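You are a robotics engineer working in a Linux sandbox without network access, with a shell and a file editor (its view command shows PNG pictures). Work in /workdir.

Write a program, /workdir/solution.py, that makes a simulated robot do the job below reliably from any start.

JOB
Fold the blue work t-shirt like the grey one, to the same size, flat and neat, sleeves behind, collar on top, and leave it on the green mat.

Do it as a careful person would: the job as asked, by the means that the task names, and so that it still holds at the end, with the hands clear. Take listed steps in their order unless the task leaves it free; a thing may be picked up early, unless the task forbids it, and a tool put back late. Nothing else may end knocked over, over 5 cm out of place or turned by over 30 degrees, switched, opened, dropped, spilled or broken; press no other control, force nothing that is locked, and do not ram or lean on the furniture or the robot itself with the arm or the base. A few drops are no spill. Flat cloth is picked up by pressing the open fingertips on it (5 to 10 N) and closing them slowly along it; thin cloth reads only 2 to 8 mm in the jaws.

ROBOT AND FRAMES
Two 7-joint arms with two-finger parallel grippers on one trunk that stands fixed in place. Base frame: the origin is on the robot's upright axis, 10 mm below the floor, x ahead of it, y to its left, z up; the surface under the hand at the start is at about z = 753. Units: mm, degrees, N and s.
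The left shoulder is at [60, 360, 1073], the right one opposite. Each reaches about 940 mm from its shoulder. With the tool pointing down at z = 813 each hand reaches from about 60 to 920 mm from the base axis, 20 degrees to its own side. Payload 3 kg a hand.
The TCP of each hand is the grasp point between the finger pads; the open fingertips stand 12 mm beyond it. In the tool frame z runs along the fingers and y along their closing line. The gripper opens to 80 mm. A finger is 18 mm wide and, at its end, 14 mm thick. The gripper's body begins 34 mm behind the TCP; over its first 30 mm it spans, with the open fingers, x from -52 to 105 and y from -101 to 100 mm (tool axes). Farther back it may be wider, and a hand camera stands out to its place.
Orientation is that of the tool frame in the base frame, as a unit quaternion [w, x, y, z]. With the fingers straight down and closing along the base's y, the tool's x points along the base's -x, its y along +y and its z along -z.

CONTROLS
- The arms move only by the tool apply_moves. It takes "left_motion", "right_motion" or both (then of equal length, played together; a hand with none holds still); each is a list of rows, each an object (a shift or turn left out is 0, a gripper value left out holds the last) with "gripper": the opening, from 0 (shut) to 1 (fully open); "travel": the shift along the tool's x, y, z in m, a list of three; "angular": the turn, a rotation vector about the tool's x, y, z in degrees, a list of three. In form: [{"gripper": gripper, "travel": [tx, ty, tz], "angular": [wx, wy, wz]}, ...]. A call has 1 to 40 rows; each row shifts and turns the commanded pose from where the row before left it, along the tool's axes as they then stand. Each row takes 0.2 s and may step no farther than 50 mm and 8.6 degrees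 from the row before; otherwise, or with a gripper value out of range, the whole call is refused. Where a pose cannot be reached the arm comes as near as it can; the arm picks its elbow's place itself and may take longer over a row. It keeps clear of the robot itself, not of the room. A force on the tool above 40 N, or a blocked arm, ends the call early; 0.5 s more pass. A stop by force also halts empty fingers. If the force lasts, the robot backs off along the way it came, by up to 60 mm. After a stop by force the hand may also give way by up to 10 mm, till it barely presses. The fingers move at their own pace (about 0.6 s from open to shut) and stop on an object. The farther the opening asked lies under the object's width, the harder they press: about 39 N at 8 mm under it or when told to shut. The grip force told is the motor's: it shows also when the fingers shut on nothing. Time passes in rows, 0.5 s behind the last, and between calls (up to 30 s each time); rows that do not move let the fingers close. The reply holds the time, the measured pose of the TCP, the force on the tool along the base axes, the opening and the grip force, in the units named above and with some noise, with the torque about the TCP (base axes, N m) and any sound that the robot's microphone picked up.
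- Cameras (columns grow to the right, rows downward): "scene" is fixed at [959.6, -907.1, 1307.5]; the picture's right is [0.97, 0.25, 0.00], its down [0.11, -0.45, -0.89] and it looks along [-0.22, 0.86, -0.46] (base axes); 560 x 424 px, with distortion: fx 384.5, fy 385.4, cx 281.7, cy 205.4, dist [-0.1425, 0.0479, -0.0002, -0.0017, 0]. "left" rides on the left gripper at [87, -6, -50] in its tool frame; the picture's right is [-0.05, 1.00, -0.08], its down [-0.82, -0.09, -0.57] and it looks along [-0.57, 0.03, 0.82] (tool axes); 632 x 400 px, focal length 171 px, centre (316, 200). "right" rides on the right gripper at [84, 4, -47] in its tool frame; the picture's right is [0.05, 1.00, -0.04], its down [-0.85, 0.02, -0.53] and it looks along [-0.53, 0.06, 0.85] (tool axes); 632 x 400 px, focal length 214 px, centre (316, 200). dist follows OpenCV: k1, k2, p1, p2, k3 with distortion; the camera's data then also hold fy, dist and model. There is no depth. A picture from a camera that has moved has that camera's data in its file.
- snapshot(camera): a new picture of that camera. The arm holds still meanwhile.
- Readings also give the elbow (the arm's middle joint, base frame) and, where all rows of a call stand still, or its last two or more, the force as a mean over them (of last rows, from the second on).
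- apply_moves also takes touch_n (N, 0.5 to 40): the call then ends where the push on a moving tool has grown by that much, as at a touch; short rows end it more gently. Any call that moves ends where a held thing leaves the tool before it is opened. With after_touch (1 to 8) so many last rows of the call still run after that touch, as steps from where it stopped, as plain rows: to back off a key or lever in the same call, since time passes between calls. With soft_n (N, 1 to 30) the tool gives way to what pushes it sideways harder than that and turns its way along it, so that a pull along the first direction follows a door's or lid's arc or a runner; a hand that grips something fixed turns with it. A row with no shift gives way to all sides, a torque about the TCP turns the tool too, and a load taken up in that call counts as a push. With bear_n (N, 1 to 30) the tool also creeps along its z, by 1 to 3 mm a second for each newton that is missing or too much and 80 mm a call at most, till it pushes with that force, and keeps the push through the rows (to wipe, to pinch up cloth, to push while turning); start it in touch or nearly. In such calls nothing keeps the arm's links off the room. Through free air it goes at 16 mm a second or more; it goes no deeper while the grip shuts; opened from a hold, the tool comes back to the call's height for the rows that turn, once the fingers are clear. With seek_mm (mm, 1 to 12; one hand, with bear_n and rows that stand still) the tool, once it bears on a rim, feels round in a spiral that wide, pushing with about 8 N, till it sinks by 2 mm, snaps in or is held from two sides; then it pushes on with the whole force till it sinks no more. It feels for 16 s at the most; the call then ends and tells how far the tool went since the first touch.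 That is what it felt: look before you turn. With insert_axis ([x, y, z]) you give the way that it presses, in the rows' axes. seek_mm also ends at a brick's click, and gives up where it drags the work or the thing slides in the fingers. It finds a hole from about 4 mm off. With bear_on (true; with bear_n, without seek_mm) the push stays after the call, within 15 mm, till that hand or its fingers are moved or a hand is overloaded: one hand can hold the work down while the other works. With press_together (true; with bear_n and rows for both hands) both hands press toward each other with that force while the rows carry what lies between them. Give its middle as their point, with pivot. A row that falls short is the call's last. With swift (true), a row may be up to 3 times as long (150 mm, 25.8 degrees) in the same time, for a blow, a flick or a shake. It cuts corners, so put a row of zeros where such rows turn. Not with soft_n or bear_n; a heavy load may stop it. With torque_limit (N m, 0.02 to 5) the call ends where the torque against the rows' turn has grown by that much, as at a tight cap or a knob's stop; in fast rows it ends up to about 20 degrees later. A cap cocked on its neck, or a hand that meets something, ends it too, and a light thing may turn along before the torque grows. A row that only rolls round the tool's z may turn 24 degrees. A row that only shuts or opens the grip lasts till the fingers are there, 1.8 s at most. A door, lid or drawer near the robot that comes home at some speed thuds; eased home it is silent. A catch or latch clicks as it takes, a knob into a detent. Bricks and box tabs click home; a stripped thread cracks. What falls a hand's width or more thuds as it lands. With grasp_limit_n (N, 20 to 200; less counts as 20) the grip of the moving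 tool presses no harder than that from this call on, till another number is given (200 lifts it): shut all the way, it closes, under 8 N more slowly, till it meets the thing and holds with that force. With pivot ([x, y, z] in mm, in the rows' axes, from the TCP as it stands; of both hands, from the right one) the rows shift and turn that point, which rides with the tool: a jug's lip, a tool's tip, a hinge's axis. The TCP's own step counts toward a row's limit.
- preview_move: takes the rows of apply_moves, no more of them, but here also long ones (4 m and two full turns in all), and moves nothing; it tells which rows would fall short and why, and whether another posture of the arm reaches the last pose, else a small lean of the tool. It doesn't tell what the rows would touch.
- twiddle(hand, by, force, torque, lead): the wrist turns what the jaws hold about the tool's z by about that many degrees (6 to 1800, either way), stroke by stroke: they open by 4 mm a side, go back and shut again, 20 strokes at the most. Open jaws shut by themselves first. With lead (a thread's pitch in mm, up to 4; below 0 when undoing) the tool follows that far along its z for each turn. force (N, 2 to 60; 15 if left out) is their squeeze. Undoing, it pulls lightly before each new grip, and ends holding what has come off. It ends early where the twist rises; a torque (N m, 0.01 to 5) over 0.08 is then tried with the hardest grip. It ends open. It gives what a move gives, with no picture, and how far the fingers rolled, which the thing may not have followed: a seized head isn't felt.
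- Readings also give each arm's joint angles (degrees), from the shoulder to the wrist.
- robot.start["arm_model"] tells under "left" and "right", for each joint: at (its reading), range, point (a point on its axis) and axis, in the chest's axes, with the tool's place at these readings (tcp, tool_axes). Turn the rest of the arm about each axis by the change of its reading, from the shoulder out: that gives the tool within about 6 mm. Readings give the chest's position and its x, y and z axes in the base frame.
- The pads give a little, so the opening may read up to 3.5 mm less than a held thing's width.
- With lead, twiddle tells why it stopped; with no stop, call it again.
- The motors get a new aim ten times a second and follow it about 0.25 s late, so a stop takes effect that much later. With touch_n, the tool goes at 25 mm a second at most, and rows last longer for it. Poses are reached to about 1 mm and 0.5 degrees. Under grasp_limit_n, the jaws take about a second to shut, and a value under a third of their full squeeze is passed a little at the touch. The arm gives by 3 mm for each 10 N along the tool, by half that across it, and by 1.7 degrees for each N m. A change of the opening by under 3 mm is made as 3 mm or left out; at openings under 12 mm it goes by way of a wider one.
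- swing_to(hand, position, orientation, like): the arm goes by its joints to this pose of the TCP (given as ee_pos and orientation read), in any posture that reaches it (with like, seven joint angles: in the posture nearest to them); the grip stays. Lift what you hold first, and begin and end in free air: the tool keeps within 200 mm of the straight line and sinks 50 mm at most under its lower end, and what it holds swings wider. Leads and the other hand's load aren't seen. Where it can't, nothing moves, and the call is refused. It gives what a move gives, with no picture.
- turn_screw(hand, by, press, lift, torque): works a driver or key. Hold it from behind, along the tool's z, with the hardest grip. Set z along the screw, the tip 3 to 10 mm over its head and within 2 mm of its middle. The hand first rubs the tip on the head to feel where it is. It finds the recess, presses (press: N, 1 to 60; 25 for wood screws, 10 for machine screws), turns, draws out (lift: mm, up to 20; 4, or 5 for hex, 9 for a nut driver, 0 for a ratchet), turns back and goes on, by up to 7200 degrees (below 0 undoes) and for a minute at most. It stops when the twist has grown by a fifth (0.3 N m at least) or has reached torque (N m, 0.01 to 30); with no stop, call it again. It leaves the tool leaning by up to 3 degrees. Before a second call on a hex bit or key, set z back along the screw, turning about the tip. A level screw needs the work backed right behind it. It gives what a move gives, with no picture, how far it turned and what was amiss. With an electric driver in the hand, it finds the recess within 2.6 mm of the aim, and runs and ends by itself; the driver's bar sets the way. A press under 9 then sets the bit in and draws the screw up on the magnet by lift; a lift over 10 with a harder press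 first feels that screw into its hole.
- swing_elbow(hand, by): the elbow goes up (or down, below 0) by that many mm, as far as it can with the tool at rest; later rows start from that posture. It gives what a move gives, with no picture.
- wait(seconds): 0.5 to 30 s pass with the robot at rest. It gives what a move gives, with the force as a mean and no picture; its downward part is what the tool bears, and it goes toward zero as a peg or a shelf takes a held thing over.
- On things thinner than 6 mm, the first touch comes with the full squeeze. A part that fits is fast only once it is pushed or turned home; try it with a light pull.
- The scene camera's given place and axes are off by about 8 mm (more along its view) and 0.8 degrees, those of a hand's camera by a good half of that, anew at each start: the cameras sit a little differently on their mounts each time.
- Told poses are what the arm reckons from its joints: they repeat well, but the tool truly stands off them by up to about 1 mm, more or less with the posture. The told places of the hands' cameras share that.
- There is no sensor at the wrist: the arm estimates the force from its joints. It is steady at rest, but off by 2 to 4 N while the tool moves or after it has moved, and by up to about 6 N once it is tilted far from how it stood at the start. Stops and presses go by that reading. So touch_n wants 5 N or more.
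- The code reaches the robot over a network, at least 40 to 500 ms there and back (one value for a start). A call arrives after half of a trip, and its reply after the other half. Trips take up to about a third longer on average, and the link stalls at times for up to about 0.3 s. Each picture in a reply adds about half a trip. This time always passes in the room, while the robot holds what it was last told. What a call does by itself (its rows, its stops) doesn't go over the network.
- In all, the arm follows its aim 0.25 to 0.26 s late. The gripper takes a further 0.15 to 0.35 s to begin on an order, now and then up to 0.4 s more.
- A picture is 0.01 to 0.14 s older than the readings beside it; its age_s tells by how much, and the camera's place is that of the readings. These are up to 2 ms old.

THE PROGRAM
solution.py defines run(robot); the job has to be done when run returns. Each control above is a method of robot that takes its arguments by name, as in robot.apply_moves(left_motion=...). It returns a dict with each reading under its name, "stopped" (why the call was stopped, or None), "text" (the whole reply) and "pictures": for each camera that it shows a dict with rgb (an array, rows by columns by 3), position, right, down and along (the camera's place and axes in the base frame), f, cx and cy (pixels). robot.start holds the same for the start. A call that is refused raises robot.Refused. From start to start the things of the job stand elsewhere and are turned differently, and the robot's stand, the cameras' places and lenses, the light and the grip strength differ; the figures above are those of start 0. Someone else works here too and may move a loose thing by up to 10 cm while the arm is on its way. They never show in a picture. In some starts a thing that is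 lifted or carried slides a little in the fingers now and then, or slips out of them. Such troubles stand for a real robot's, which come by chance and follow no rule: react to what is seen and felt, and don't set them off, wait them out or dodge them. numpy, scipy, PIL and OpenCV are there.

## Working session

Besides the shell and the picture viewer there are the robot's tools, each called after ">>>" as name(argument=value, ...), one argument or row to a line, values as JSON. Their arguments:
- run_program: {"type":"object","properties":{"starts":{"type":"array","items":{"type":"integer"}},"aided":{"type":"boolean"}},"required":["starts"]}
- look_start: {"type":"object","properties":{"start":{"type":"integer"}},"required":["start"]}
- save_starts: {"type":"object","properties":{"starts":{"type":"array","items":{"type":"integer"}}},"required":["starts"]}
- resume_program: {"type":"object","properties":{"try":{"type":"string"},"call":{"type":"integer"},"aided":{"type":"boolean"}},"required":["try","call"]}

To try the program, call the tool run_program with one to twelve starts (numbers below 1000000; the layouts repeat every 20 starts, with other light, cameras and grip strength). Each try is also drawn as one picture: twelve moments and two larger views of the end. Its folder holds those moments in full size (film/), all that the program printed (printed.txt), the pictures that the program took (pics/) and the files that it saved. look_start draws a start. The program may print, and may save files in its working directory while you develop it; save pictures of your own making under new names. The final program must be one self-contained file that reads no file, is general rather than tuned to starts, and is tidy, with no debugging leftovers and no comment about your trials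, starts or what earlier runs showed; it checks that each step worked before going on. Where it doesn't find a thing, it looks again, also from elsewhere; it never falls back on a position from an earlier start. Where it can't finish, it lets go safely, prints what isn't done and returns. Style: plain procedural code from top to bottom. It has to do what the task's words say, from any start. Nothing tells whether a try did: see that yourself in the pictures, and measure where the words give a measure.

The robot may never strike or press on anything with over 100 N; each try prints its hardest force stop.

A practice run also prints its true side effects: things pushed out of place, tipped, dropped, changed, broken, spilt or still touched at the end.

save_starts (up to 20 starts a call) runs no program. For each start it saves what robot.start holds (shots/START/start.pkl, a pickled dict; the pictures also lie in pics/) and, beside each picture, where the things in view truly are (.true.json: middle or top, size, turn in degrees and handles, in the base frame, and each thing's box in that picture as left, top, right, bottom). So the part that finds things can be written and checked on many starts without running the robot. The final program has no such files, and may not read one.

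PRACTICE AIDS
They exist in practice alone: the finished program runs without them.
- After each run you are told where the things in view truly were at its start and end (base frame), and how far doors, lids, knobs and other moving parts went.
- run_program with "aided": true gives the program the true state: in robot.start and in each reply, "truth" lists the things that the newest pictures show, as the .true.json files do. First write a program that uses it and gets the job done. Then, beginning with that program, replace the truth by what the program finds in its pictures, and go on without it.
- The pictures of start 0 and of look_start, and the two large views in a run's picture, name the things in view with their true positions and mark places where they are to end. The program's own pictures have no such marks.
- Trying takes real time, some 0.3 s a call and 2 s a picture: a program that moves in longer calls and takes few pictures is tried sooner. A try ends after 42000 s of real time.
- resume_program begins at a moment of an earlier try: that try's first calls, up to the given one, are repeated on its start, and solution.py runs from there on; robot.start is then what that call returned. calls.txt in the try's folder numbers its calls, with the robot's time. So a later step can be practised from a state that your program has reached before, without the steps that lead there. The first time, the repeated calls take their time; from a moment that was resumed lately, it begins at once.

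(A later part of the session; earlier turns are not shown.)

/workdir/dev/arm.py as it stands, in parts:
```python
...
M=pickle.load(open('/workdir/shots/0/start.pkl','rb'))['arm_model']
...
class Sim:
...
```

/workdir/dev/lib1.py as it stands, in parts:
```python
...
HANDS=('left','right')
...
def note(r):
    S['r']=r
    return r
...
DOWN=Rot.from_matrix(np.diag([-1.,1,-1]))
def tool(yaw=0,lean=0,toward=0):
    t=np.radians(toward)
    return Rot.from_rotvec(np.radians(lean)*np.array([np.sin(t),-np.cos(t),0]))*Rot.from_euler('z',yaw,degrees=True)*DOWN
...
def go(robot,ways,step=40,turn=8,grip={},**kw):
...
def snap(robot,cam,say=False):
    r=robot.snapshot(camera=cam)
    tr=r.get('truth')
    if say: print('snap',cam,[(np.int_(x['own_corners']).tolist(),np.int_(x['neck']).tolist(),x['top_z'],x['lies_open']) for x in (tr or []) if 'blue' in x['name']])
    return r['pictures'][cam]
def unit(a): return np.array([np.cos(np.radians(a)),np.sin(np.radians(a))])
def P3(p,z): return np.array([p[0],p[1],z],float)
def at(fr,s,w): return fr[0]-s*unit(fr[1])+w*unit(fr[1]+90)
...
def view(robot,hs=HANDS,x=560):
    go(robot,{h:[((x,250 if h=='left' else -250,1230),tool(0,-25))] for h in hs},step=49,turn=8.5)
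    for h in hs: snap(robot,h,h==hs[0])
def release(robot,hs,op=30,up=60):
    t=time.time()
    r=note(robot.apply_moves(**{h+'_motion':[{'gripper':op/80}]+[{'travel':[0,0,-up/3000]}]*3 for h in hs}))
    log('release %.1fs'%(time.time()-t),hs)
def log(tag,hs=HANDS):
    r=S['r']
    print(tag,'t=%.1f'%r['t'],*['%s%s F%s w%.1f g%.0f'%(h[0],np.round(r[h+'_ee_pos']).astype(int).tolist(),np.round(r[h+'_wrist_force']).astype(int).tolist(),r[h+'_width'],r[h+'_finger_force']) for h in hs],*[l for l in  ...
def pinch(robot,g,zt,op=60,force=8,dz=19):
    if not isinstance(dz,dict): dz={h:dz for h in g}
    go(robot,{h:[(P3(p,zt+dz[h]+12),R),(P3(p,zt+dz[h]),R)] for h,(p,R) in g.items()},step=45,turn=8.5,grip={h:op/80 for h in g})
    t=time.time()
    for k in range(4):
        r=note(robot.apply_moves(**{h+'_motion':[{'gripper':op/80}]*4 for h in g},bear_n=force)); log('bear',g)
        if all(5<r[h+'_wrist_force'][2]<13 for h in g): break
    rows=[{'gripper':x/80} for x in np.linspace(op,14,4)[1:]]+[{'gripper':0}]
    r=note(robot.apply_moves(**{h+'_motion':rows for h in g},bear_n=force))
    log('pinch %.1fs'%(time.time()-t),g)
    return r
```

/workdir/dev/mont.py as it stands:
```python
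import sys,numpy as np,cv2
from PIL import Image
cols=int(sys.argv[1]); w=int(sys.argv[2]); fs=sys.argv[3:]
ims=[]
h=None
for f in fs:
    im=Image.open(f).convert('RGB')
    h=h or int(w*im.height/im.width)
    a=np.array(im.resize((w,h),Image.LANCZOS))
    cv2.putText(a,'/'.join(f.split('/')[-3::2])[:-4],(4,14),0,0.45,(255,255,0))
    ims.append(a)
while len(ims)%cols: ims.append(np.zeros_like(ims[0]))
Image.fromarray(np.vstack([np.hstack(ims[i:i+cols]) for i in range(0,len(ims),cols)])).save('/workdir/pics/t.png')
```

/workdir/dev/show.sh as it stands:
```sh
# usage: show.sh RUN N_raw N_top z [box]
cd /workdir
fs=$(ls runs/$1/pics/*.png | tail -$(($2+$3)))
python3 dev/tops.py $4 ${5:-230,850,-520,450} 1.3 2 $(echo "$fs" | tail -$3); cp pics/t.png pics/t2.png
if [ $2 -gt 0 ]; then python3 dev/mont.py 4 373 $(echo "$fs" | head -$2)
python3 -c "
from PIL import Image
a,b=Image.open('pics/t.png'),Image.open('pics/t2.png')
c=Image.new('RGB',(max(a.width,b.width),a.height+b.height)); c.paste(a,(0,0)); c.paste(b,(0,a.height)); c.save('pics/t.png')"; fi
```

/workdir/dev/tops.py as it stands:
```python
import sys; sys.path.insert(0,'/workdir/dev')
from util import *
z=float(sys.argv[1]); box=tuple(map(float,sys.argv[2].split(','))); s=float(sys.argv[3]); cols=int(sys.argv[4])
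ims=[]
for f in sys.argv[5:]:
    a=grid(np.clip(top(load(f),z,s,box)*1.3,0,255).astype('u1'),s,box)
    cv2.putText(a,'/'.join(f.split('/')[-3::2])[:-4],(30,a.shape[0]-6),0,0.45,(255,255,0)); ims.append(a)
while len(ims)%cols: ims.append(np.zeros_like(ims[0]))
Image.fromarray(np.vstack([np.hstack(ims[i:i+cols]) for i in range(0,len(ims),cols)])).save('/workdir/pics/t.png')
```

View /workdir/pics/t.png

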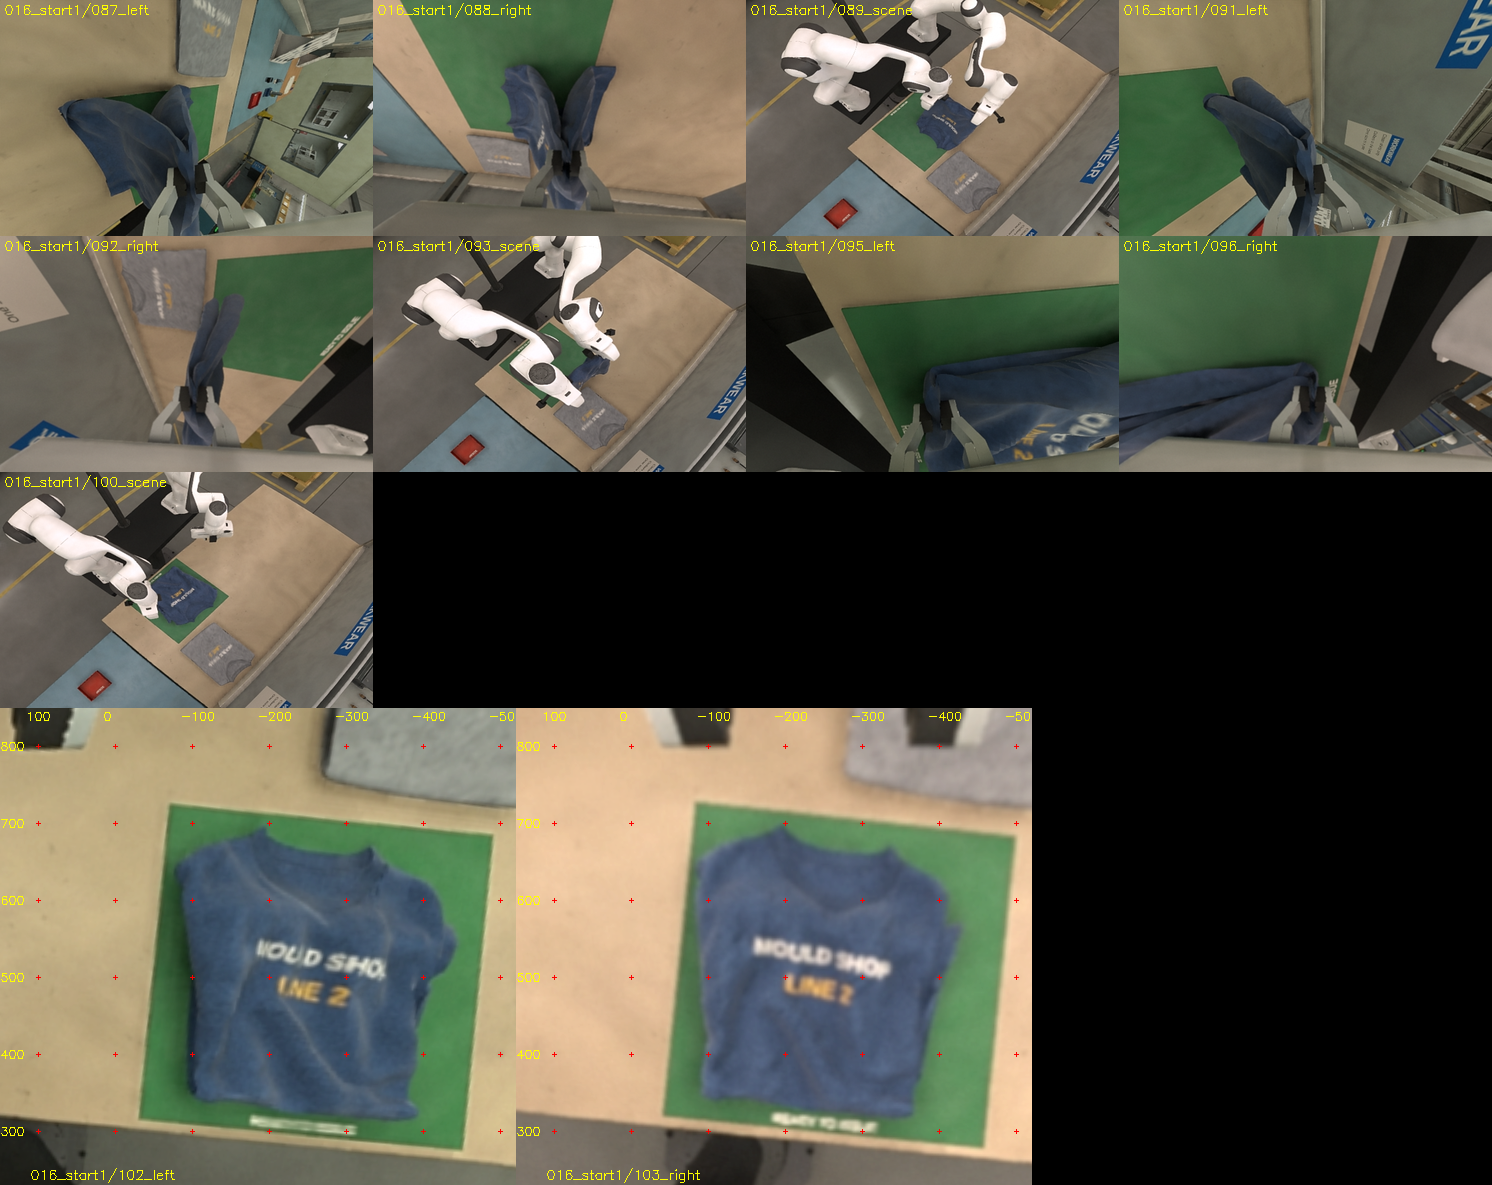

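View /workdir/runs/016_start1/film.png

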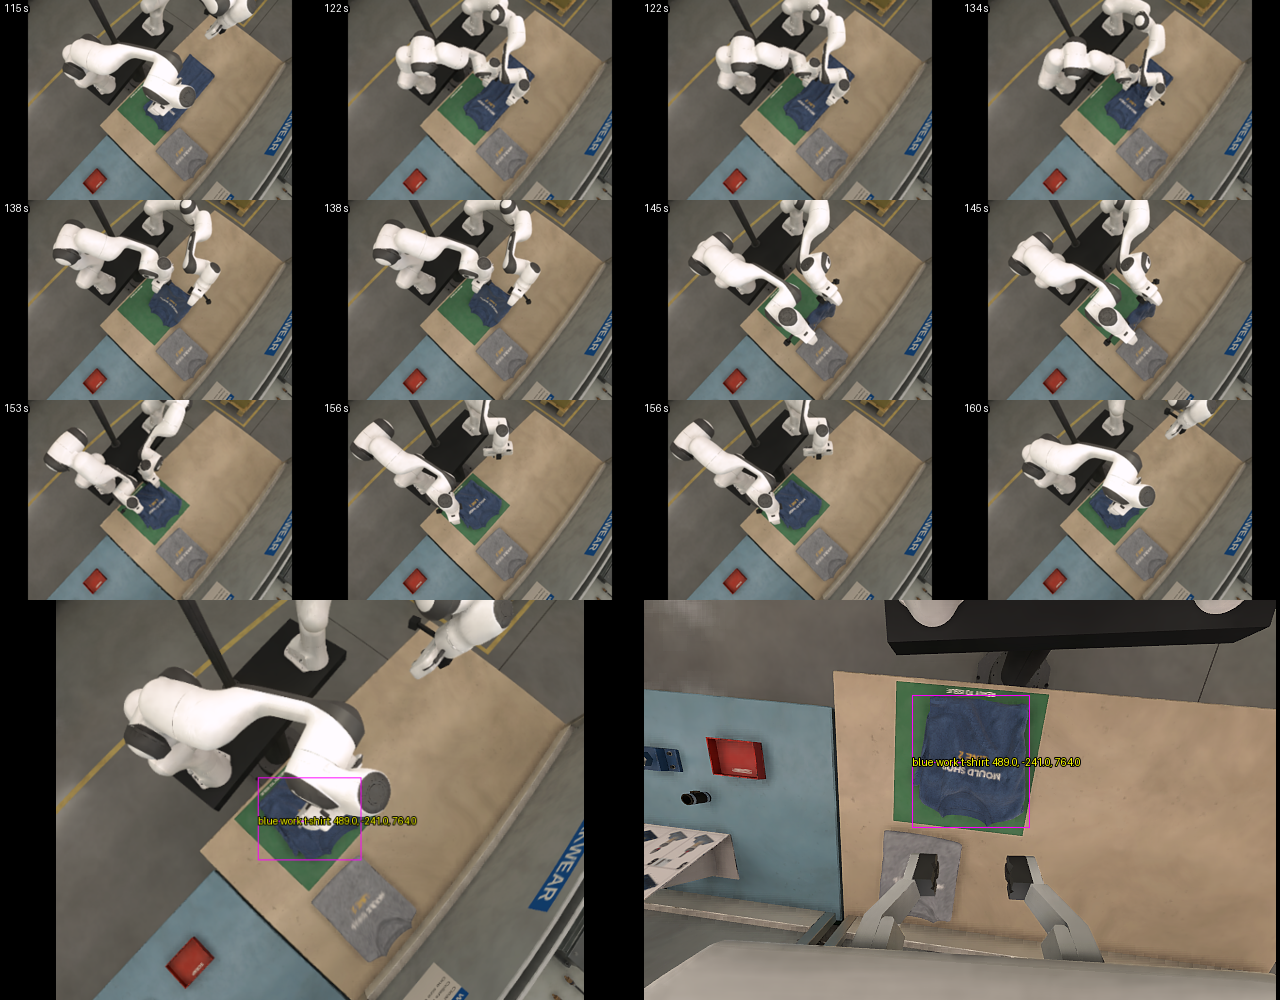

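```bash
cd /workdir && cat runs/005_start1/calls.txt | tail -22; tail -5 runs/005_start1/printed.txt; tail -4 runs/014_start1/printed.txt; python3 dev/tops.py 750 200,950,-520,520 1.4 2 $(ls runs/005_start1/pics/*_left.png | tail -1) $(ls runs/004_start1/pics/*_left.png | tail -1) $(ls runs/014_start1/pics/*_left.png | tail -1) shots/1/pics/000_scene.png
```

```text
8 21.8 s apply_moves
9 22.1 s snapshot
10 22.6 s snapshot
11 24.6 s wait
12 26.5 s wait
13 31.1 s apply_moves
14 31.5 s snapshot
15 31.9 s snapshot
16 33.7 s apply_moves
17 42.8 s apply_moves
18 43.1 s snapshot
19 43.6 s snapshot
20 49.8 s apply_moves
21 50.2 s snapshot
22 50.7 s snapshot
23 56.4 s apply_moves
24 56.8 s snapshot
25 58.8 s apply_moves
26 60.2 s apply_moves
27 63.1 s apply_moves
28 63.4 s snapshot
29 63.9 s snapshot
release 19.2s t=58.8 None ('l', [795.7, 217.4, 769.7], [0.6, -0.5, 0.6], 45.2, 0.1)
go 10.9s t=60.2 None ('l', [796.3, 217.1, 849.0], [0.5, 0.9, -1.3], 45.2, 0.1)
go 21.2s t=63.1 None ('l', [560.9, 251.1, 1230.3], [-0.6, -1.1, -2.1], 45.2, 0.1)
snap left 2.8s [([[803, 189, 757], [333, 302, 755], [248, -244, 652], [499, -195, 761]], [528, -376, 752], 778.0, 0.78)]
snap right 3.4s 
release 15.6s t=111.5 l[494, 284, 833] F[0, -1, -2] w30.2 g0 r[438, -309, 832] F[0, 0, -1] w30.2 g0
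go 1.9s t=114.8 l[560, 249, 1230] F[-1, 0, 1] w30.2 g0 r[560, -250, 1230] F[-1, 1, -2] w30.2 g0
snap left 0.8s [([[721, 219, 749], [537, 309, 749], [641, -252, 763], [522, -237, 752]], [569, -356, 752], 779.0, 0.54)]
snap right 0.5s 
```

View /workdir/pics/t.png

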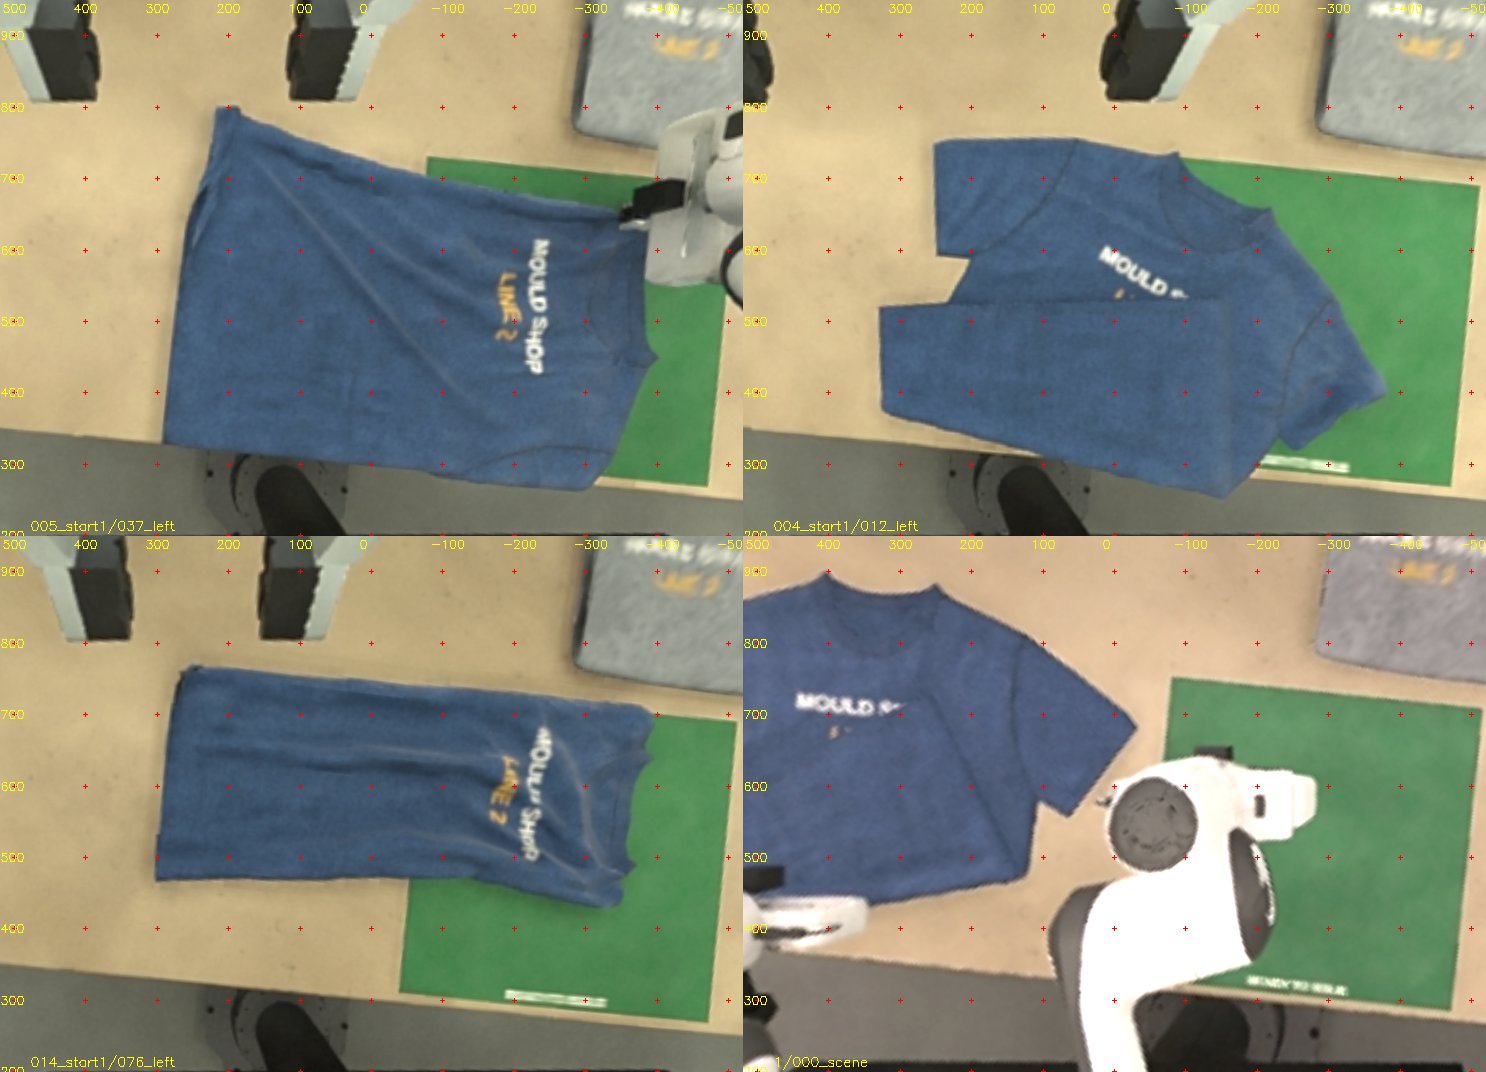

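```bash
cd /workdir && cat dev/lib1.py > solution.py; cat >> solution.py <<'EOF'
def run(robot):
    note(robot.start)
    zt=747; a=-6; U,V=unit(a),unit(a+90); edge=297
    T=lambda u,v,z: P3((edge+u)*U+v*V,zt+z)
    fr=(np.array([683,-139.]),-30.8)
    sg={'left':1,'right':-1}
    g={h:(at(fr,54,sg[h]*168),tool(fr[1]+sg[h]*20)) for h in HANDS}
    go(robot,{h:[(P3(p,zt+100),R)] for h,(p,R) in g.items()},step=49,turn=8.5,grip={h:56/80 for h in HANDS})
    snap(robot,'left');snap(robot,'right')
    pinch(robot,g,zt,op=56,dz={'left':17,'right':19})
    def both(pts,step=35):
        go(robot,{h:[(T(u,v+sg[h]*145,z),tool(a+sg[h]*15,l,a)) for u,v,z,l in pts] for h in HANDS},step=step)
    go(robot,{h:[(P3(p,zt+60),R)] for h,(p,R) in {h:(at(fr,60,sg[h]*150),g[h][1]) for h in HANDS}.items()})
    both([(220,20,300,10),(110,80,480,20)])
    snap(robot,'left',1);snap(robot,'right');snap(robot,'scene')
    both([(130,80,420,20),(430,80,70,10),(490,80,60,10),(465,80,26,10)])
    release(robot,HANDS)
    view(robot)
EOF
```

```text
(no output)
```

>>> resume_program(
  try="004_start1",
  call=12,
  aided=true,
)

```text
start 1: the program ran to its end; ended at 69 s after 19 calls; force stops 0; side effects: none; picture: runs/017_start1/film.png
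truly, at the start (base frame, mm): green mat top [501.0, -274.0, 750.0], turned -96.0 degrees; blue work t-shirt middle [604.0, 376.0, 751.0], its own corners (two of the hem, then the upper outer ends) [[496.0, 698.0, 749.0], [713.0, 258.0, 755.0], [686.0, -14.0, 748.0], [760.0, 706.0, 748.0]], the middle of its top edge [853.0, 333.0, 749.0], 75% lying open
truly, at the end (base frame, mm): green mat top [501.0, -274.0, 750.0], turned -96.0 degrees; blue work t-shirt middle [568.0, 47.0, 758.0], its own corners (two of the hem, then the upper outer ends) [[346.0, 323.0, 750.0], [312.0, -54.0, 752.0], [609.0, -184.0, 776.0], [697.0, 141.0, 748.0]], the middle of its top edge [831.0, -9.0, 749.0], 59% lying open
go 1.6s t=29.4 l[723, 34, 846] F[0, 1, 0] w56.0 g0 r[550, -255, 847] F[0, -1, -2] w56.0 g0
go 4.7s t=31.9 l[723, 33, 765] F[-1, -2, 2] w56.0 g0 r[550, -255, 766] F[0, 0, 0] w56.0 g0
bear t=33.5 l[723, 32, 762] F[-2, 1, 8] w56.0 g0 r[550, -255, 765] F[-8, -3, 17] w56.0 g0
bear t=35.2 l[723, 33, 762] F[-2, 1, 8] w56.0 g0 r[550, -255, 765] F[-7, -3, 14] w56.0 g0
bear t=36.9 l[724, 33, 762] F[-2, 1, 8] w56.0 g0 r[550, -255, 765] F[-2, -1, 4] w56.0 g0
bear t=38.5 l[723, 33, 762] F[-2, 1, 8] w56.0 g0 r[550, -255, 765] F[-4, -2, 6] w56.0 g0
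pinch 170.2s t=46.3 l[723, 32, 762] F[0, -2, 8] w3.5 g25 r[551, -255, 765] F[-1, 0, 8] w6.7 g4
go 16.6s t=48.0 l[708, 22, 803] F[1, 0, 0] w3.5 g25 r[554, -238, 802] F[-1, 1, -1] w2.3 g25
go 34.0s t=52.0 l[428, 180, 1228] F[0, 0, -3] w3.5 g25 r[398, -108, 1227] F[0, 0, -1] w2.3 g25
snap left [([[337, 313, 749], [312, -54, 752], [385, -138, 1027], [452, 187, 1040]], [474, 31, 1159], 1238.0, 0.19)]
go 39.8s t=58.6 l[783, 143, 775] F[1, -1, 0] w3.5 g25 r[752, -142, 774] F[0, -1, -1] w2.3 g25
release 38.6s t=65.1 l[772, 144, 833] F[-2, 0, 0] w30.4 g0 r[741, -141, 833] F[-1, 0, 0] w30.2 g0
go 1.5s t=68.1 l[562, 250, 1231] F[2, 0, 2] w30.4 g0 r[560, -252, 1229] F[-1, 0, -2] w30.2 g0
snap left [([[346, 323, 750], [312, -54, 752], [609, -184, 776], [697, 141, 748]], [831, -9, 749], 789.0, 0.59)]
```

```bash
cd /workdir && bash dev/show.sh 017_start1 5 2 755 230,900,-420,450
```

```text
(no output)
```

View /workdir/pics/t.png

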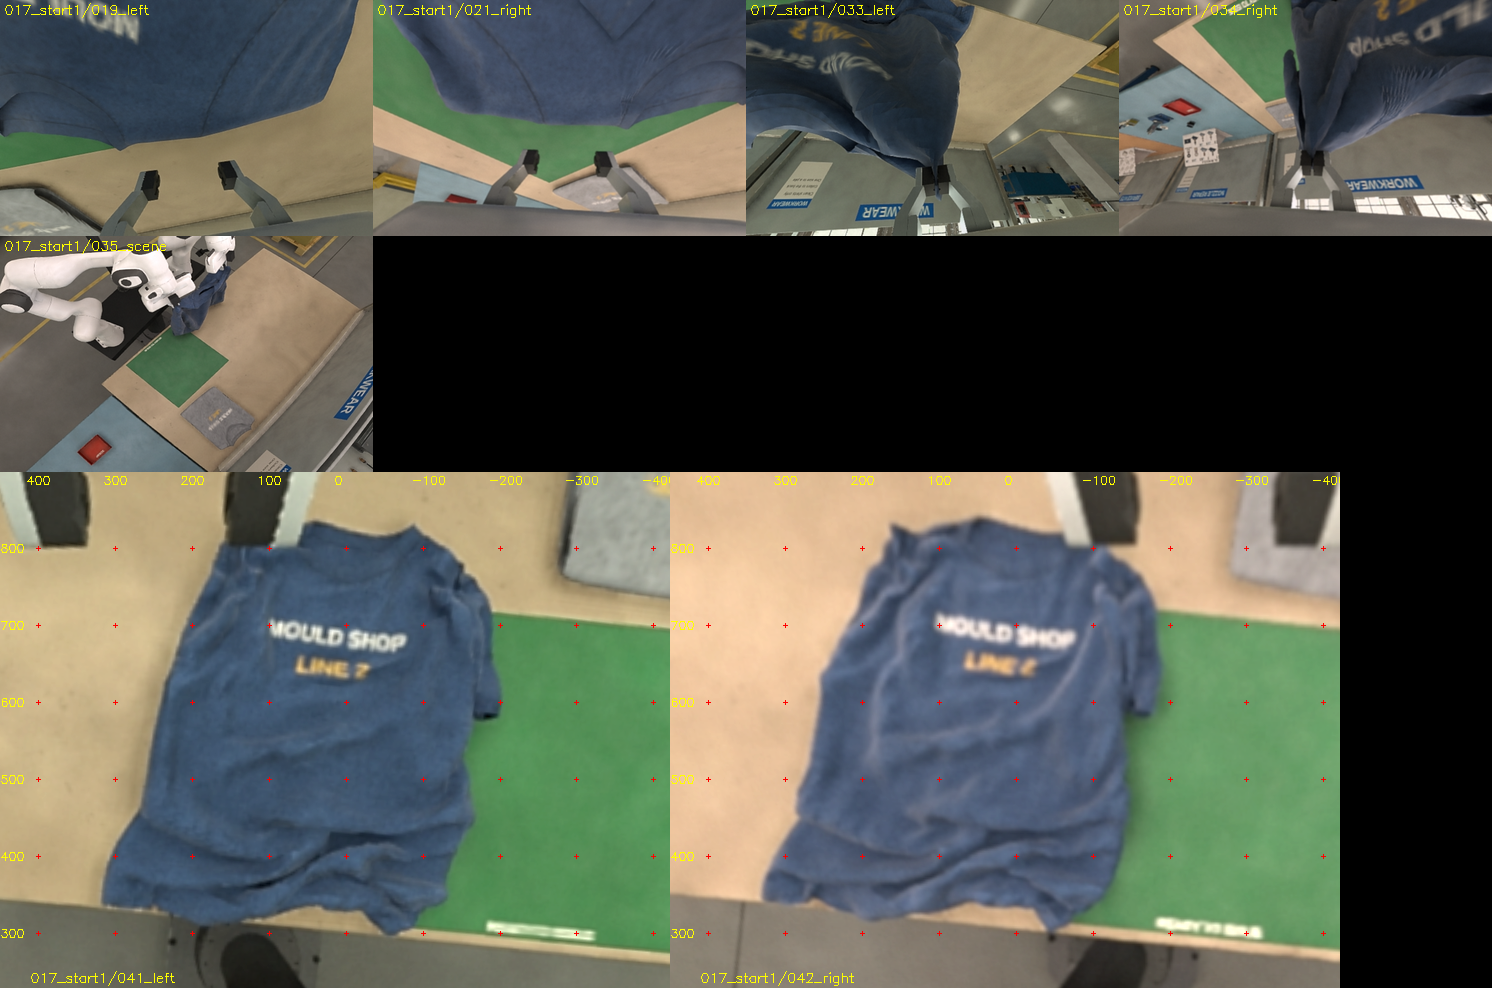

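```bash
cd /workdir && for r in 011 014; do echo == $r; cat runs/${r}_start1/printed.txt | tail -16 | cut -c1-200; done; python3 dev/tops.py 750 200,950,-520,520 1.4 2 $(ls runs/011_start1/pics/*.png | tail -2); cp pics/t.png pics/t2.png; python3 dev/mont.py 4 371 $(ls runs/011_start1/pics/*.png | tail -6 | head -4) $(ls runs/014_start1/pics/*.png | tail -6 | head -4); python3 -c "
from PIL import Image
a,b=Image.open('pics/t.png'),Image.open('pics/t2.png')
c=Image.new('RGB',(max(a.width,b.width),a.height+b.height)); c.paste(a,(0,0)); c.paste(b,(0,a.height)); c.save('pics/t.png')"
```

```text
== 011
go 43.1s t=67.4 l[742, 196, 867] F[0, -2, 1] w48.1 g0
snap left 4.2s 
go 19.5s t=69.5 l[693, 197, 768] F[0, 0, -1] w48.1 g0
pinch 32.8s t=72.1 l[694, 197, 763] F[-1, -1, 8] w4.6 g15
go 40.9s t=75.3 l[478, 269, 1034] F[1, -2, -3] w4.6 g16 r[417, -320, 1037] F[1, 2, -2] w3.8 g25
snap left 4.2s [([[517, 256, 938], [347, 316, 754], [254, -218, 657], [448, -227, 828]], [411, -346, 909], 1042.0, 0.31)]
snap right 5.2s 
go 41.8s t=79.8 l[766, 239, 776] F[-1, -2, 0] w4.6 g16 r[704, -350, 776] F[-1, 3, 0] w3.8 g26
snap left 4.5s [([[722, 233, 749], [422, 324, 754], [258, -194, 723], [522, -236, 752]], [587, -362, 752], 780.0, 0.74)]
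release 19.9s t=82.1 l[767, 242, 835] F[0, 0, 0] w29.6 g0 r[704, -352, 834] F[-1, 0, -2] w29.9 g0
go 2.3s t=85.3 l[561, 248, 1230] F[2, 0, 0] w29.6 g0 r[562, -250, 1230] F[-1, -1, -2] w29.9 g0
snap left 0.6s [([[724, 219, 749], [431, 323, 755], [257, -194, 723], [522, -236, 752]], [587, -362, 752], 774.0, 0.75)]
snap right 0.9s 
== 014
go 1.5s t=89.6 l[508, 283, 847] F[-1, 0, 0] w59.7 g0 r[446, -309, 847] F[-1, 0, -1] w59.7 g0
go 3.2s t=91.1 l[506, 283, 764] F[-1, 0, 3] w59.7 g0 r[448, -310, 768] F[-1, 0, 0] w59.7 g0
gather 30.3s t=95.1 l[508, 283, 762] F[-3, -1, 20] w12.2 g0 r[449, -309, 766] F[1, -1, 3] w11.9 g0
pinch 76.4s t=100.9 l[507, 283, 762] F[-3, -1, 20] w4.3 g4 r[448, -309, 766] F[0, 1, 3] w3.5 g4
snap left 3.3s 
snap right 6.1s 
go 24.9s t=105.5 l[729, 261, 1000] F[0, -2, 0] w4.1 g5 r[671, -333, 1001] F[1, 1, -2] w3.2 g4
snap left 2.7s [([[721, 220, 749], [719, 295, 941], [654, -253, 784], [522, -237, 755]], [676, -368, 855], 1013.0, 0.25)]
snap right 3.3s 
go 22.6s t=109.5 l[495, 284, 774] F[1, -1, 0] w4.1 g5 r[437, -308, 773] F[1, 0, -1] w3.5 g4
release 15.6s t=111.5 l[494, 284, 833] F[0, -1, -2] w30.2 g0 r[438, -309, 832] F[0, 0, -1] w30.2 g0
go 1.9s t=114.8 l[560, 249, 1230] F[-1, 0, 1] w30.2 g0 r[560, -250, 1230] F[-1, 1, -2] w30.2 g0
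snap left 0.8s [([[721, 219, 749], [537, 309, 749], [641, -252, 763], [522, -237, 752]], [569, -356, 752], 779.0, 0.54)]
snap right 0.5s 
```

View /workdir/pics/t.png

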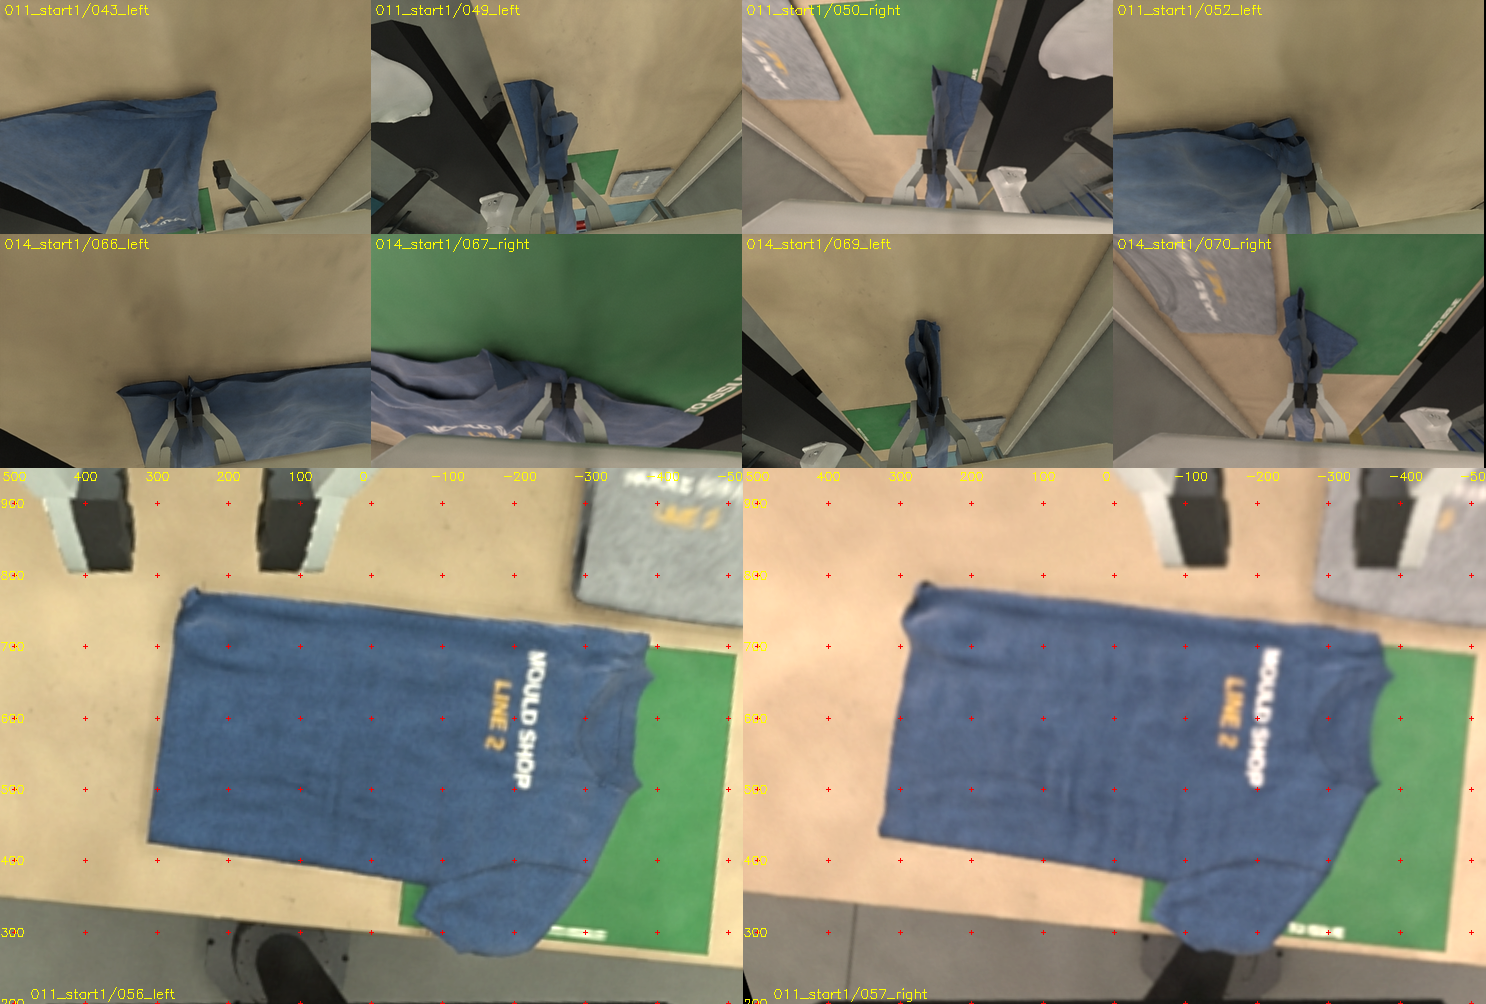

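```bash
cd /workdir && cat > dev/t2.py <<'EOF'
import sys; sys.path.insert(0,'/workdir/dev')
from lib1 import *
from arm import *
zt=747
def pair(c,a,z,d,sl,sr,ll=0,lr=0):
    def R(yaw,s,tw,l): 
        return tool(0,l,a-90)*DOWN.inv()*tool(yaw,s,tw)
    return {'left':(P3(c+d*unit(a),zt+z),R(a-180,sl,a+180,ll)),'right':(P3(c-d*unit(a),zt+z),R(a,sr,a,lr))}
for c in ([604,-16.],[604,100],[604,-120]):
  c=np.array(c)
  for a in (-3,12):
    for d,sl,sr in ((108,0,0),(78,0,0),(78,0,15),(78,0,25),(78,10,15),(65,10,20)):
        s=Sim()
        s.go({h:[((560,250 if h=='left' else -250,1230),tool(0,-25))] for h in HANDS},0)
        p=pair(c,a,100,d,sl,sr); q=pair(c,a,15,d,sl,sr)
        o=s.go({'left':[((650,200,1050),tool(-90)),p['left'],q['left']],'right':[((480,-200,1050),tool(0)),p['right'],q['right']]},0)
        print(c,a,d,sl,sr,np.round(o[1:]).tolist())
EOF
python3 dev/t2.py
```

```text
[604. -16.] -3 108 0 0 [[0.0, 10.0, 33.0], [0.0, 12.0, 24.0]]
[604. -16.] -3 78 0 0 [[0.0, -19.0, 35.0], [0.0, -18.0, 26.0]]
[604. -16.] -3 78 0 15 [[0.0, 18.0, 22.0], [0.0, 19.0, 14.0]]
[604. -16.] -3 78 0 25 [[0.0, 42.0, 19.0], [0.0, 44.0, 14.0]]
[604. -16.] -3 78 10 15 [[0.0, 29.0, 22.0], [0.0, 30.0, 14.0]]
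[604. -16.] -3 65 10 20 [[0.0, 29.0, 19.0], [0.0, 31.0, 12.0]]
[604. -16.] 12 108 0 0 [[0.0, 46.0, 31.0], [0.0, 47.0, 22.0]]
[604. -16.] 12 78 0 0 [[0.0, 7.0, 34.0], [0.0, 7.0, 25.0]]
[604. -16.] 12 78 0 15 [[0.0, 48.0, 15.0], [0.0, 49.0, 6.0]]
[604. -16.] 12 78 0 25 [[0.0, 78.0, 7.0], [0.0, 79.0, -3.0]]
[604. -16.] 12 78 10 15 [[0.0, 68.0, 15.0], [0.0, 69.0, 6.0]]
[604. -16.] 12 65 10 20 [[0.0, 64.0, 11.0], [0.0, 65.0, 1.0]]
[604 100] -3 108 0 0 [[0.0, -8.0, 40.0], [0.0, -7.0, 33.0]]
[604 100] -3 78 0 0 [[0.0, -35.0, 42.0], [0.0, -34.0, 36.0]]
[604 100] -3 78 0 15 [[0.0, 0.0, 32.0], [0.0, 3.0, 25.0]]
[604 100] -3 78 0 25 [[0.0, 27.0, 28.0], [0.0, 31.0, 23.0]]
[604 100] -3 78 10 15 [[0.0, 12.0, 32.0], [0.0, 15.0, 25.0]]
[604 100] -3 65 10 20 [[0.0, 15.0, 30.0], [0.0, 19.0, 24.0]]
[604 100] 12 108 0 0 [[0.0, 28.0, 39.0], [0.0, 29.0, 31.0]]
[604 100] 12 78 0 0 [[0.0, -8.0, 41.0], [0.0, -7.0, 34.0]]
[604 100] 12 78 0 15 [[0.0, 30.0, 25.0], [0.0, 32.0, 18.0]]
[604 100] 12 78 0 25 [[0.0, 61.0, 17.0], [0.0, 63.0, 11.0]]
[604 100] 12 78 10 15 [[0.0, 49.0, 25.0], [0.0, 51.0, 18.0]]
[604 100] 12 65 10 20 [[0.0, 48.0, 21.0], [0.0, 49.0, 14.0]]
[ 604 -120] -3 108 0 0 [[6.0, 6.0, 28.0], [13.0, 5.0, 17.0]]
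[ 604 -120] -3 78 0 0 [[0.0, -12.0, 30.0], [0.0, -13.0, 20.0]]
[ 604 -120] -3 78 0 15 [[0.0, 24.0, 14.0], [0.0, 23.0, 4.0]]
[ 604 -120] -3 78 0 25 [[0.0, 46.0, 11.0], [16.0, 46.0, 8.0]]
[ 604 -120] -3 78 10 15 [[11.0, 21.0, 14.0], [16.0, 20.0, 4.0]]
[ 604 -120] -3 65 10 20 [[1.0, 22.0, 11.0], [7.0, 19.0, 2.0]]
[ 604 -120] 12 108 0 0 [[0.0, 54.0, 27.0], [0.0, 52.0, 16.0]]
[ 604 -120] 12 78 0 0 [[0.0, 14.0, 29.0], [0.0, 14.0, 19.0]]
[ 604 -120] 12 78 0 15 [[0.0, 58.0, 8.0], [0.0, 58.0, -3.0]]
[ 604 -120] 12 78 0 25 [[0.0, 87.0, -4.0], [0.0, 87.0, -29.0]]
[ 604 -120] 12 78 10 15 [[0.0, 75.0, 8.0], [0.0, 72.0, -3.0]]
[ 604 -120] 12 65 10 20 [[0.0, 73.0, 2.0], [0.0, 71.0, -10.0]]
```

```bash
cd /workdir && python3 -c "
import sys; sys.path.insert(0,'dev')
from arm import *
print(M['right']['range'])" ; cat dev/lib1.py > solution.py; cat >> solution.py <<'EOF'
def run(robot):
    note(robot.start)
    zt=747; a=-3
    c=np.array([606,-16.])
    def pair(c,a,z,ll=0,lr=0,d=78,sl=8,sr=12):
        R=lambda yaw,s,tw,l: tool(0,l,a-90)*DOWN.inv()*tool(yaw,s,tw)
        return {'left':(P3(c+d*unit(a),zt+z),R(a-180,sl,a+180,ll)),'right':(P3(c-d*unit(a),zt+z),R(a,sr,a,lr))}
    def both(ps,step=30):
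        go(robot,{h:[p[h] for p in ps] for h in HANDS},step=step)
    go(robot,{'left':[((650,200,1050),tool(-90)),pair(c,a,100)['left']],'right':[((480,-200,1050),tool(0)),pair(c,a,100)['right']]},step=49,turn=8.5,grip={h:60/80 for h in HANDS})
    pinch(robot,{h:(p[:2],R) for h,(p,R) in pair(c,a,0,d=75).items()},zt,dz=22)
    m=np.array([501,-274.])+10*unit(84); U=unit(-6); V=unit(87)
    both([pair(c,a,30),pair(c-30*V,a,140,15,0),pair(c-100*V,a+5,260,35,0)])
    snap(robot,'left',1);snap(robot,'right');snap(robot,'scene')
    both([pair(c-160*V,a+15,350,45,0),pair(c-170*V,a+30,400,45,0,sl=4,sr=8),pair(m+185*U,84,400,40,15,sl=4,sr=4)])
    snap(robot,'left',1);snap(robot,'right');snap(robot,'scene')
    both([pair(m+30*U,84,200,15,0,sl=4,sr=4),pair(m-155*U,84,34,0,-18,sl=4,sr=4)])
    snap(robot,'left',1);snap(robot,'right')
    release(robot,HANDS,40)
    go(robot,{'left':[((450,100,1000),tool(-50))],'right':[((450,-380,1000),tool(50))]},step=49)
    view(robot)
EOF
```

```text
[[-164.0, 164.0], [-99.0, 99.0], [-164.0, 164.0], [6.0, 174.0], [-164.0, 164.0], [-33.0, 179.0], [-209.0, 119.0]]
```

>>> resume_program(
  try="014_start1",
  call=56,
  aided=true,
)

```text
start 1: the program ran to its end; ended at 154 s after 21 calls; force stops 0; side effects: none; picture: runs/018_start1/film.png
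truly, at the start (base frame, mm): green mat top [501.0, -274.0, 750.0], turned -96.0 degrees; blue work t-shirt middle [604.0, 376.0, 751.0], its own corners (two of the hem, then the upper outer ends) [[496.0, 698.0, 749.0], [713.0, 258.0, 755.0], [686.0, -14.0, 748.0], [760.0, 706.0, 748.0]], the middle of its top edge [853.0, 333.0, 749.0], 75% lying open
truly, at the end (base frame, mm): green mat top [501.0, -274.0, 750.0], turned -96.0 degrees; blue work t-shirt middle [618.0, -124.0, 767.0], its own corners (two of the hem, then the upper outer ends) [[732.0, 1.0, 749.0], [569.0, 144.0, 749.0], [644.0, -226.0, 760.0], [526.0, -220.0, 751.0]], the middle of its top edge [577.0, -339.0, 752.0], 37% lying open
go 4.7s t=121.9 l[685, -19, 847] F[-1, 0, 1] w60.3 g0 r[529, -12, 846] F[-2, 1, 0] w60.3 g0
go 14.5s t=123.7 l[680, -20, 769] F[1, -1, 2] w60.3 g0 r[531, -13, 770] F[0, 0, 1] w60.3 g0
bear t=125.2 l[680, -20, 766] F[-1, 0, 4] w60.3 g0 r[531, -13, 768] F[-3, 0, 7] w60.3 g0
bear t=126.9 l[680, -20, 765] F[2, 1, 8] w60.3 g0 r[531, -12, 768] F[-3, -2, 7] w60.3 g0
pinch 134.5s t=130.1 l[680, -22, 766] F[0, -1, 4] w12.5 g3 r[532, -12, 767] F[-1, -1, 4] w12.8 g3 stopped in row 3 (right hand): the held thing left the tool; the commanded pose is now the measured one
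go 57.4s t=132.9 l[679, -113, 1006] F[1, -1, 1] w13.3 g0 r[523, -120, 1006] F[0, 0, -2] w12.2 g0
snap left [([[732, 1, 749], [569, 144, 749], [644, -226, 760], [526, -220, 751]], [577, -339, 752], 871.0, 0.37)]
go 2.4s t=138.9 l[694, -205, 1147] F[-2, -1, -1] w13.3 g0 r[678, -358, 1149] F[0, 0, 0] w12.2 g0
snap left [([[732, 1, 749], [569, 144, 749], [644, -226, 760], [526, -220, 751]], [577, -339, 752], 871.0, 0.37)]
go 2.3s t=144.8 l[356, -171, 781] F[1, 0, 0] w13.3 g0 r[339, -328, 781] F[0, -1, 0] w12.2 g0
snap left [([[732, 1, 749], [569, 144, 749], [644, -226, 760], [526, -220, 751]], [577, -339, 752], 871.0, 0.37)]
release 1.1s t=147.8 l[356, -166, 841] F[1, -2, -1] w40.3 g0 r[357, -334, 838] F[1, -1, -1] w40.3 g0
go 1.3s t=150.1 l[451, 99, 1000] F[1, -2, 1] w40.3 g0 r[451, -380, 1000] F[0, 0, -1] w40.3 g0
go 1.4s t=153.0 l[559, 249, 1232] F[1, 0, 0] w40.3 g0 r[559, -250, 1229] F[0, 0, -1] w40.3 g0
snap left [([[732, 1, 749], [569, 144, 749], [644, -226, 760], [526, -220, 751]], [577, -339, 752], 871.0, 0.37)]
```

```bash
cd /workdir && python3 - <<'EOF'
s=open('dev/lib1.py').read()
old=s[s.index("    rows=[{'gripper':x/80} for x in np.linspace(op,14,4)"):]
new='''    rows=[{'gripper':x/80} for x in np.linspace(op,18,4)[1:]]+[{'gripper':0}]
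    for k in range(3):
        r=note(robot.apply_moves(**{h+'_motion':rows for h in g},bear_n=force,grasp_limit_n=100))
        log('pinch %.1fs'%(time.time()-t),g)
        if not r['stopped']: break
        rows=[x for x in rows if x['gripper']*80<max(r[h+'_width'] for h in g)-4] or rows[-1:]
    return r
'''
open('dev/lib1.py','w').write(s.replace(old,new))
t=open('solution.py').read()
open('solution.py','w').write(t.replace(old,new))
EOF
```

```text
(no output)
```

>>> resume_program(
  try="014_start1",
  call=56,
  aided=true,
)

```text
start 1: the program ran to its end; ended at 156 s after 21 calls; force stops 0; side effects: none; picture: runs/019_start1/film.png
truly, at the start (base frame, mm): green mat top [501.0, -274.0, 750.0], turned -96.0 degrees; blue work t-shirt middle [604.0, 376.0, 751.0], its own corners (two of the hem, then the upper outer ends) [[496.0, 698.0, 749.0], [713.0, 258.0, 755.0], [686.0, -14.0, 748.0], [760.0, 706.0, 748.0]], the middle of its top edge [853.0, 333.0, 749.0], 75% lying open
truly, at the end (base frame, mm): green mat top [501.0, -274.0, 750.0], turned -96.0 degrees; blue work t-shirt middle [486.0, -259.0, 765.0], its own corners (two of the hem, then the upper outer ends) [[607.0, -169.0, 759.0], [576.0, -378.0, 753.0], [553.0, -266.0, 758.0], [578.0, -247.0, 764.0]], the middle of its top edge [670.0, -286.0, 752.0], 30% lying open
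go 2.9s t=121.9 l[685, -19, 847] F[-1, 0, 1] w60.3 g0 r[529, -12, 846] F[-2, 1, 0] w60.3 g0
go 6.4s t=123.7 l[680, -20, 769] F[1, -1, 2] w60.3 g0 r[531, -13, 770] F[0, 0, 1] w60.3 g0
bear t=125.2 l[680, -20, 766] F[-1, 0, 4] w60.3 g0 r[531, -13, 768] F[-3, 0, 7] w60.3 g0
bear t=126.9 l[680, -20, 765] F[2, 1, 8] w60.3 g0 r[531, -12, 768] F[-3, -2, 7] w60.3 g0
pinch 70.8s t=131.9 l[680, -21, 765] F[0, 0, 9] w6.7 g16 r[533, -12, 766] F[-1, 1, 8] w7.5 g16
go 32.6s t=134.9 l[679, -114, 1002] F[0, 0, -1] w6.4 g16 r[522, -118, 1004] F[0, 1, -2] w7.2 g16
snap left [([[705, -60, 750], [512, -14, 749], [643, -183, 779], [573, -136, 751]], [584, -306, 752], 1015.0, 0.24)]
go 89.6s t=140.4 l[694, -206, 1148] F[-1, 0, 0] w6.4 g15 r[680, -360, 1148] F[0, 0, -1] w7.0 g15
snap left [([[717, -186, 859], [655, -392, 832], [680, -286, 896], [675, -259, 884]], [725, -288, 807], 1156.0, 0.08)]
go 116.0s t=146.5 l[356, -169, 782] F[2, 0, 2] w6.7 g16 r[339, -324, 783] F[1, -1, 1] w6.7 g14
snap left [([[606, -169, 760], [576, -378, 754], [553, -267, 758], [577, -247, 765]], [670, -286, 752], 806.0, 0.29)]
release 57.2s t=149.5 l[356, -165, 840] F[1, -1, 1] w39.7 g0 r[356, -331, 838] F[0, 0, -1] w39.7 g0
go 2.3s t=151.9 l[449, 101, 999] F[1, 0, 1] w39.7 g0 r[451, -380, 1000] F[0, -1, -1] w39.7 g0
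go 2.0s t=154.8 l[560, 248, 1231] F[1, -2, -1] w39.7 g0 r[560, -249, 1229] F[-1, -1, -1] w39.7 g0
snap left [([[607, -169, 759], [576, -378, 753], [553, -266, 758], [578, -247, 764]], [670, -286, 752], 805.0, 0.3)]
```

```bash
cd /workdir && bash dev/show.sh 019_start1 8 2 765 230,850,-520,150
```

```text
(no output)
```

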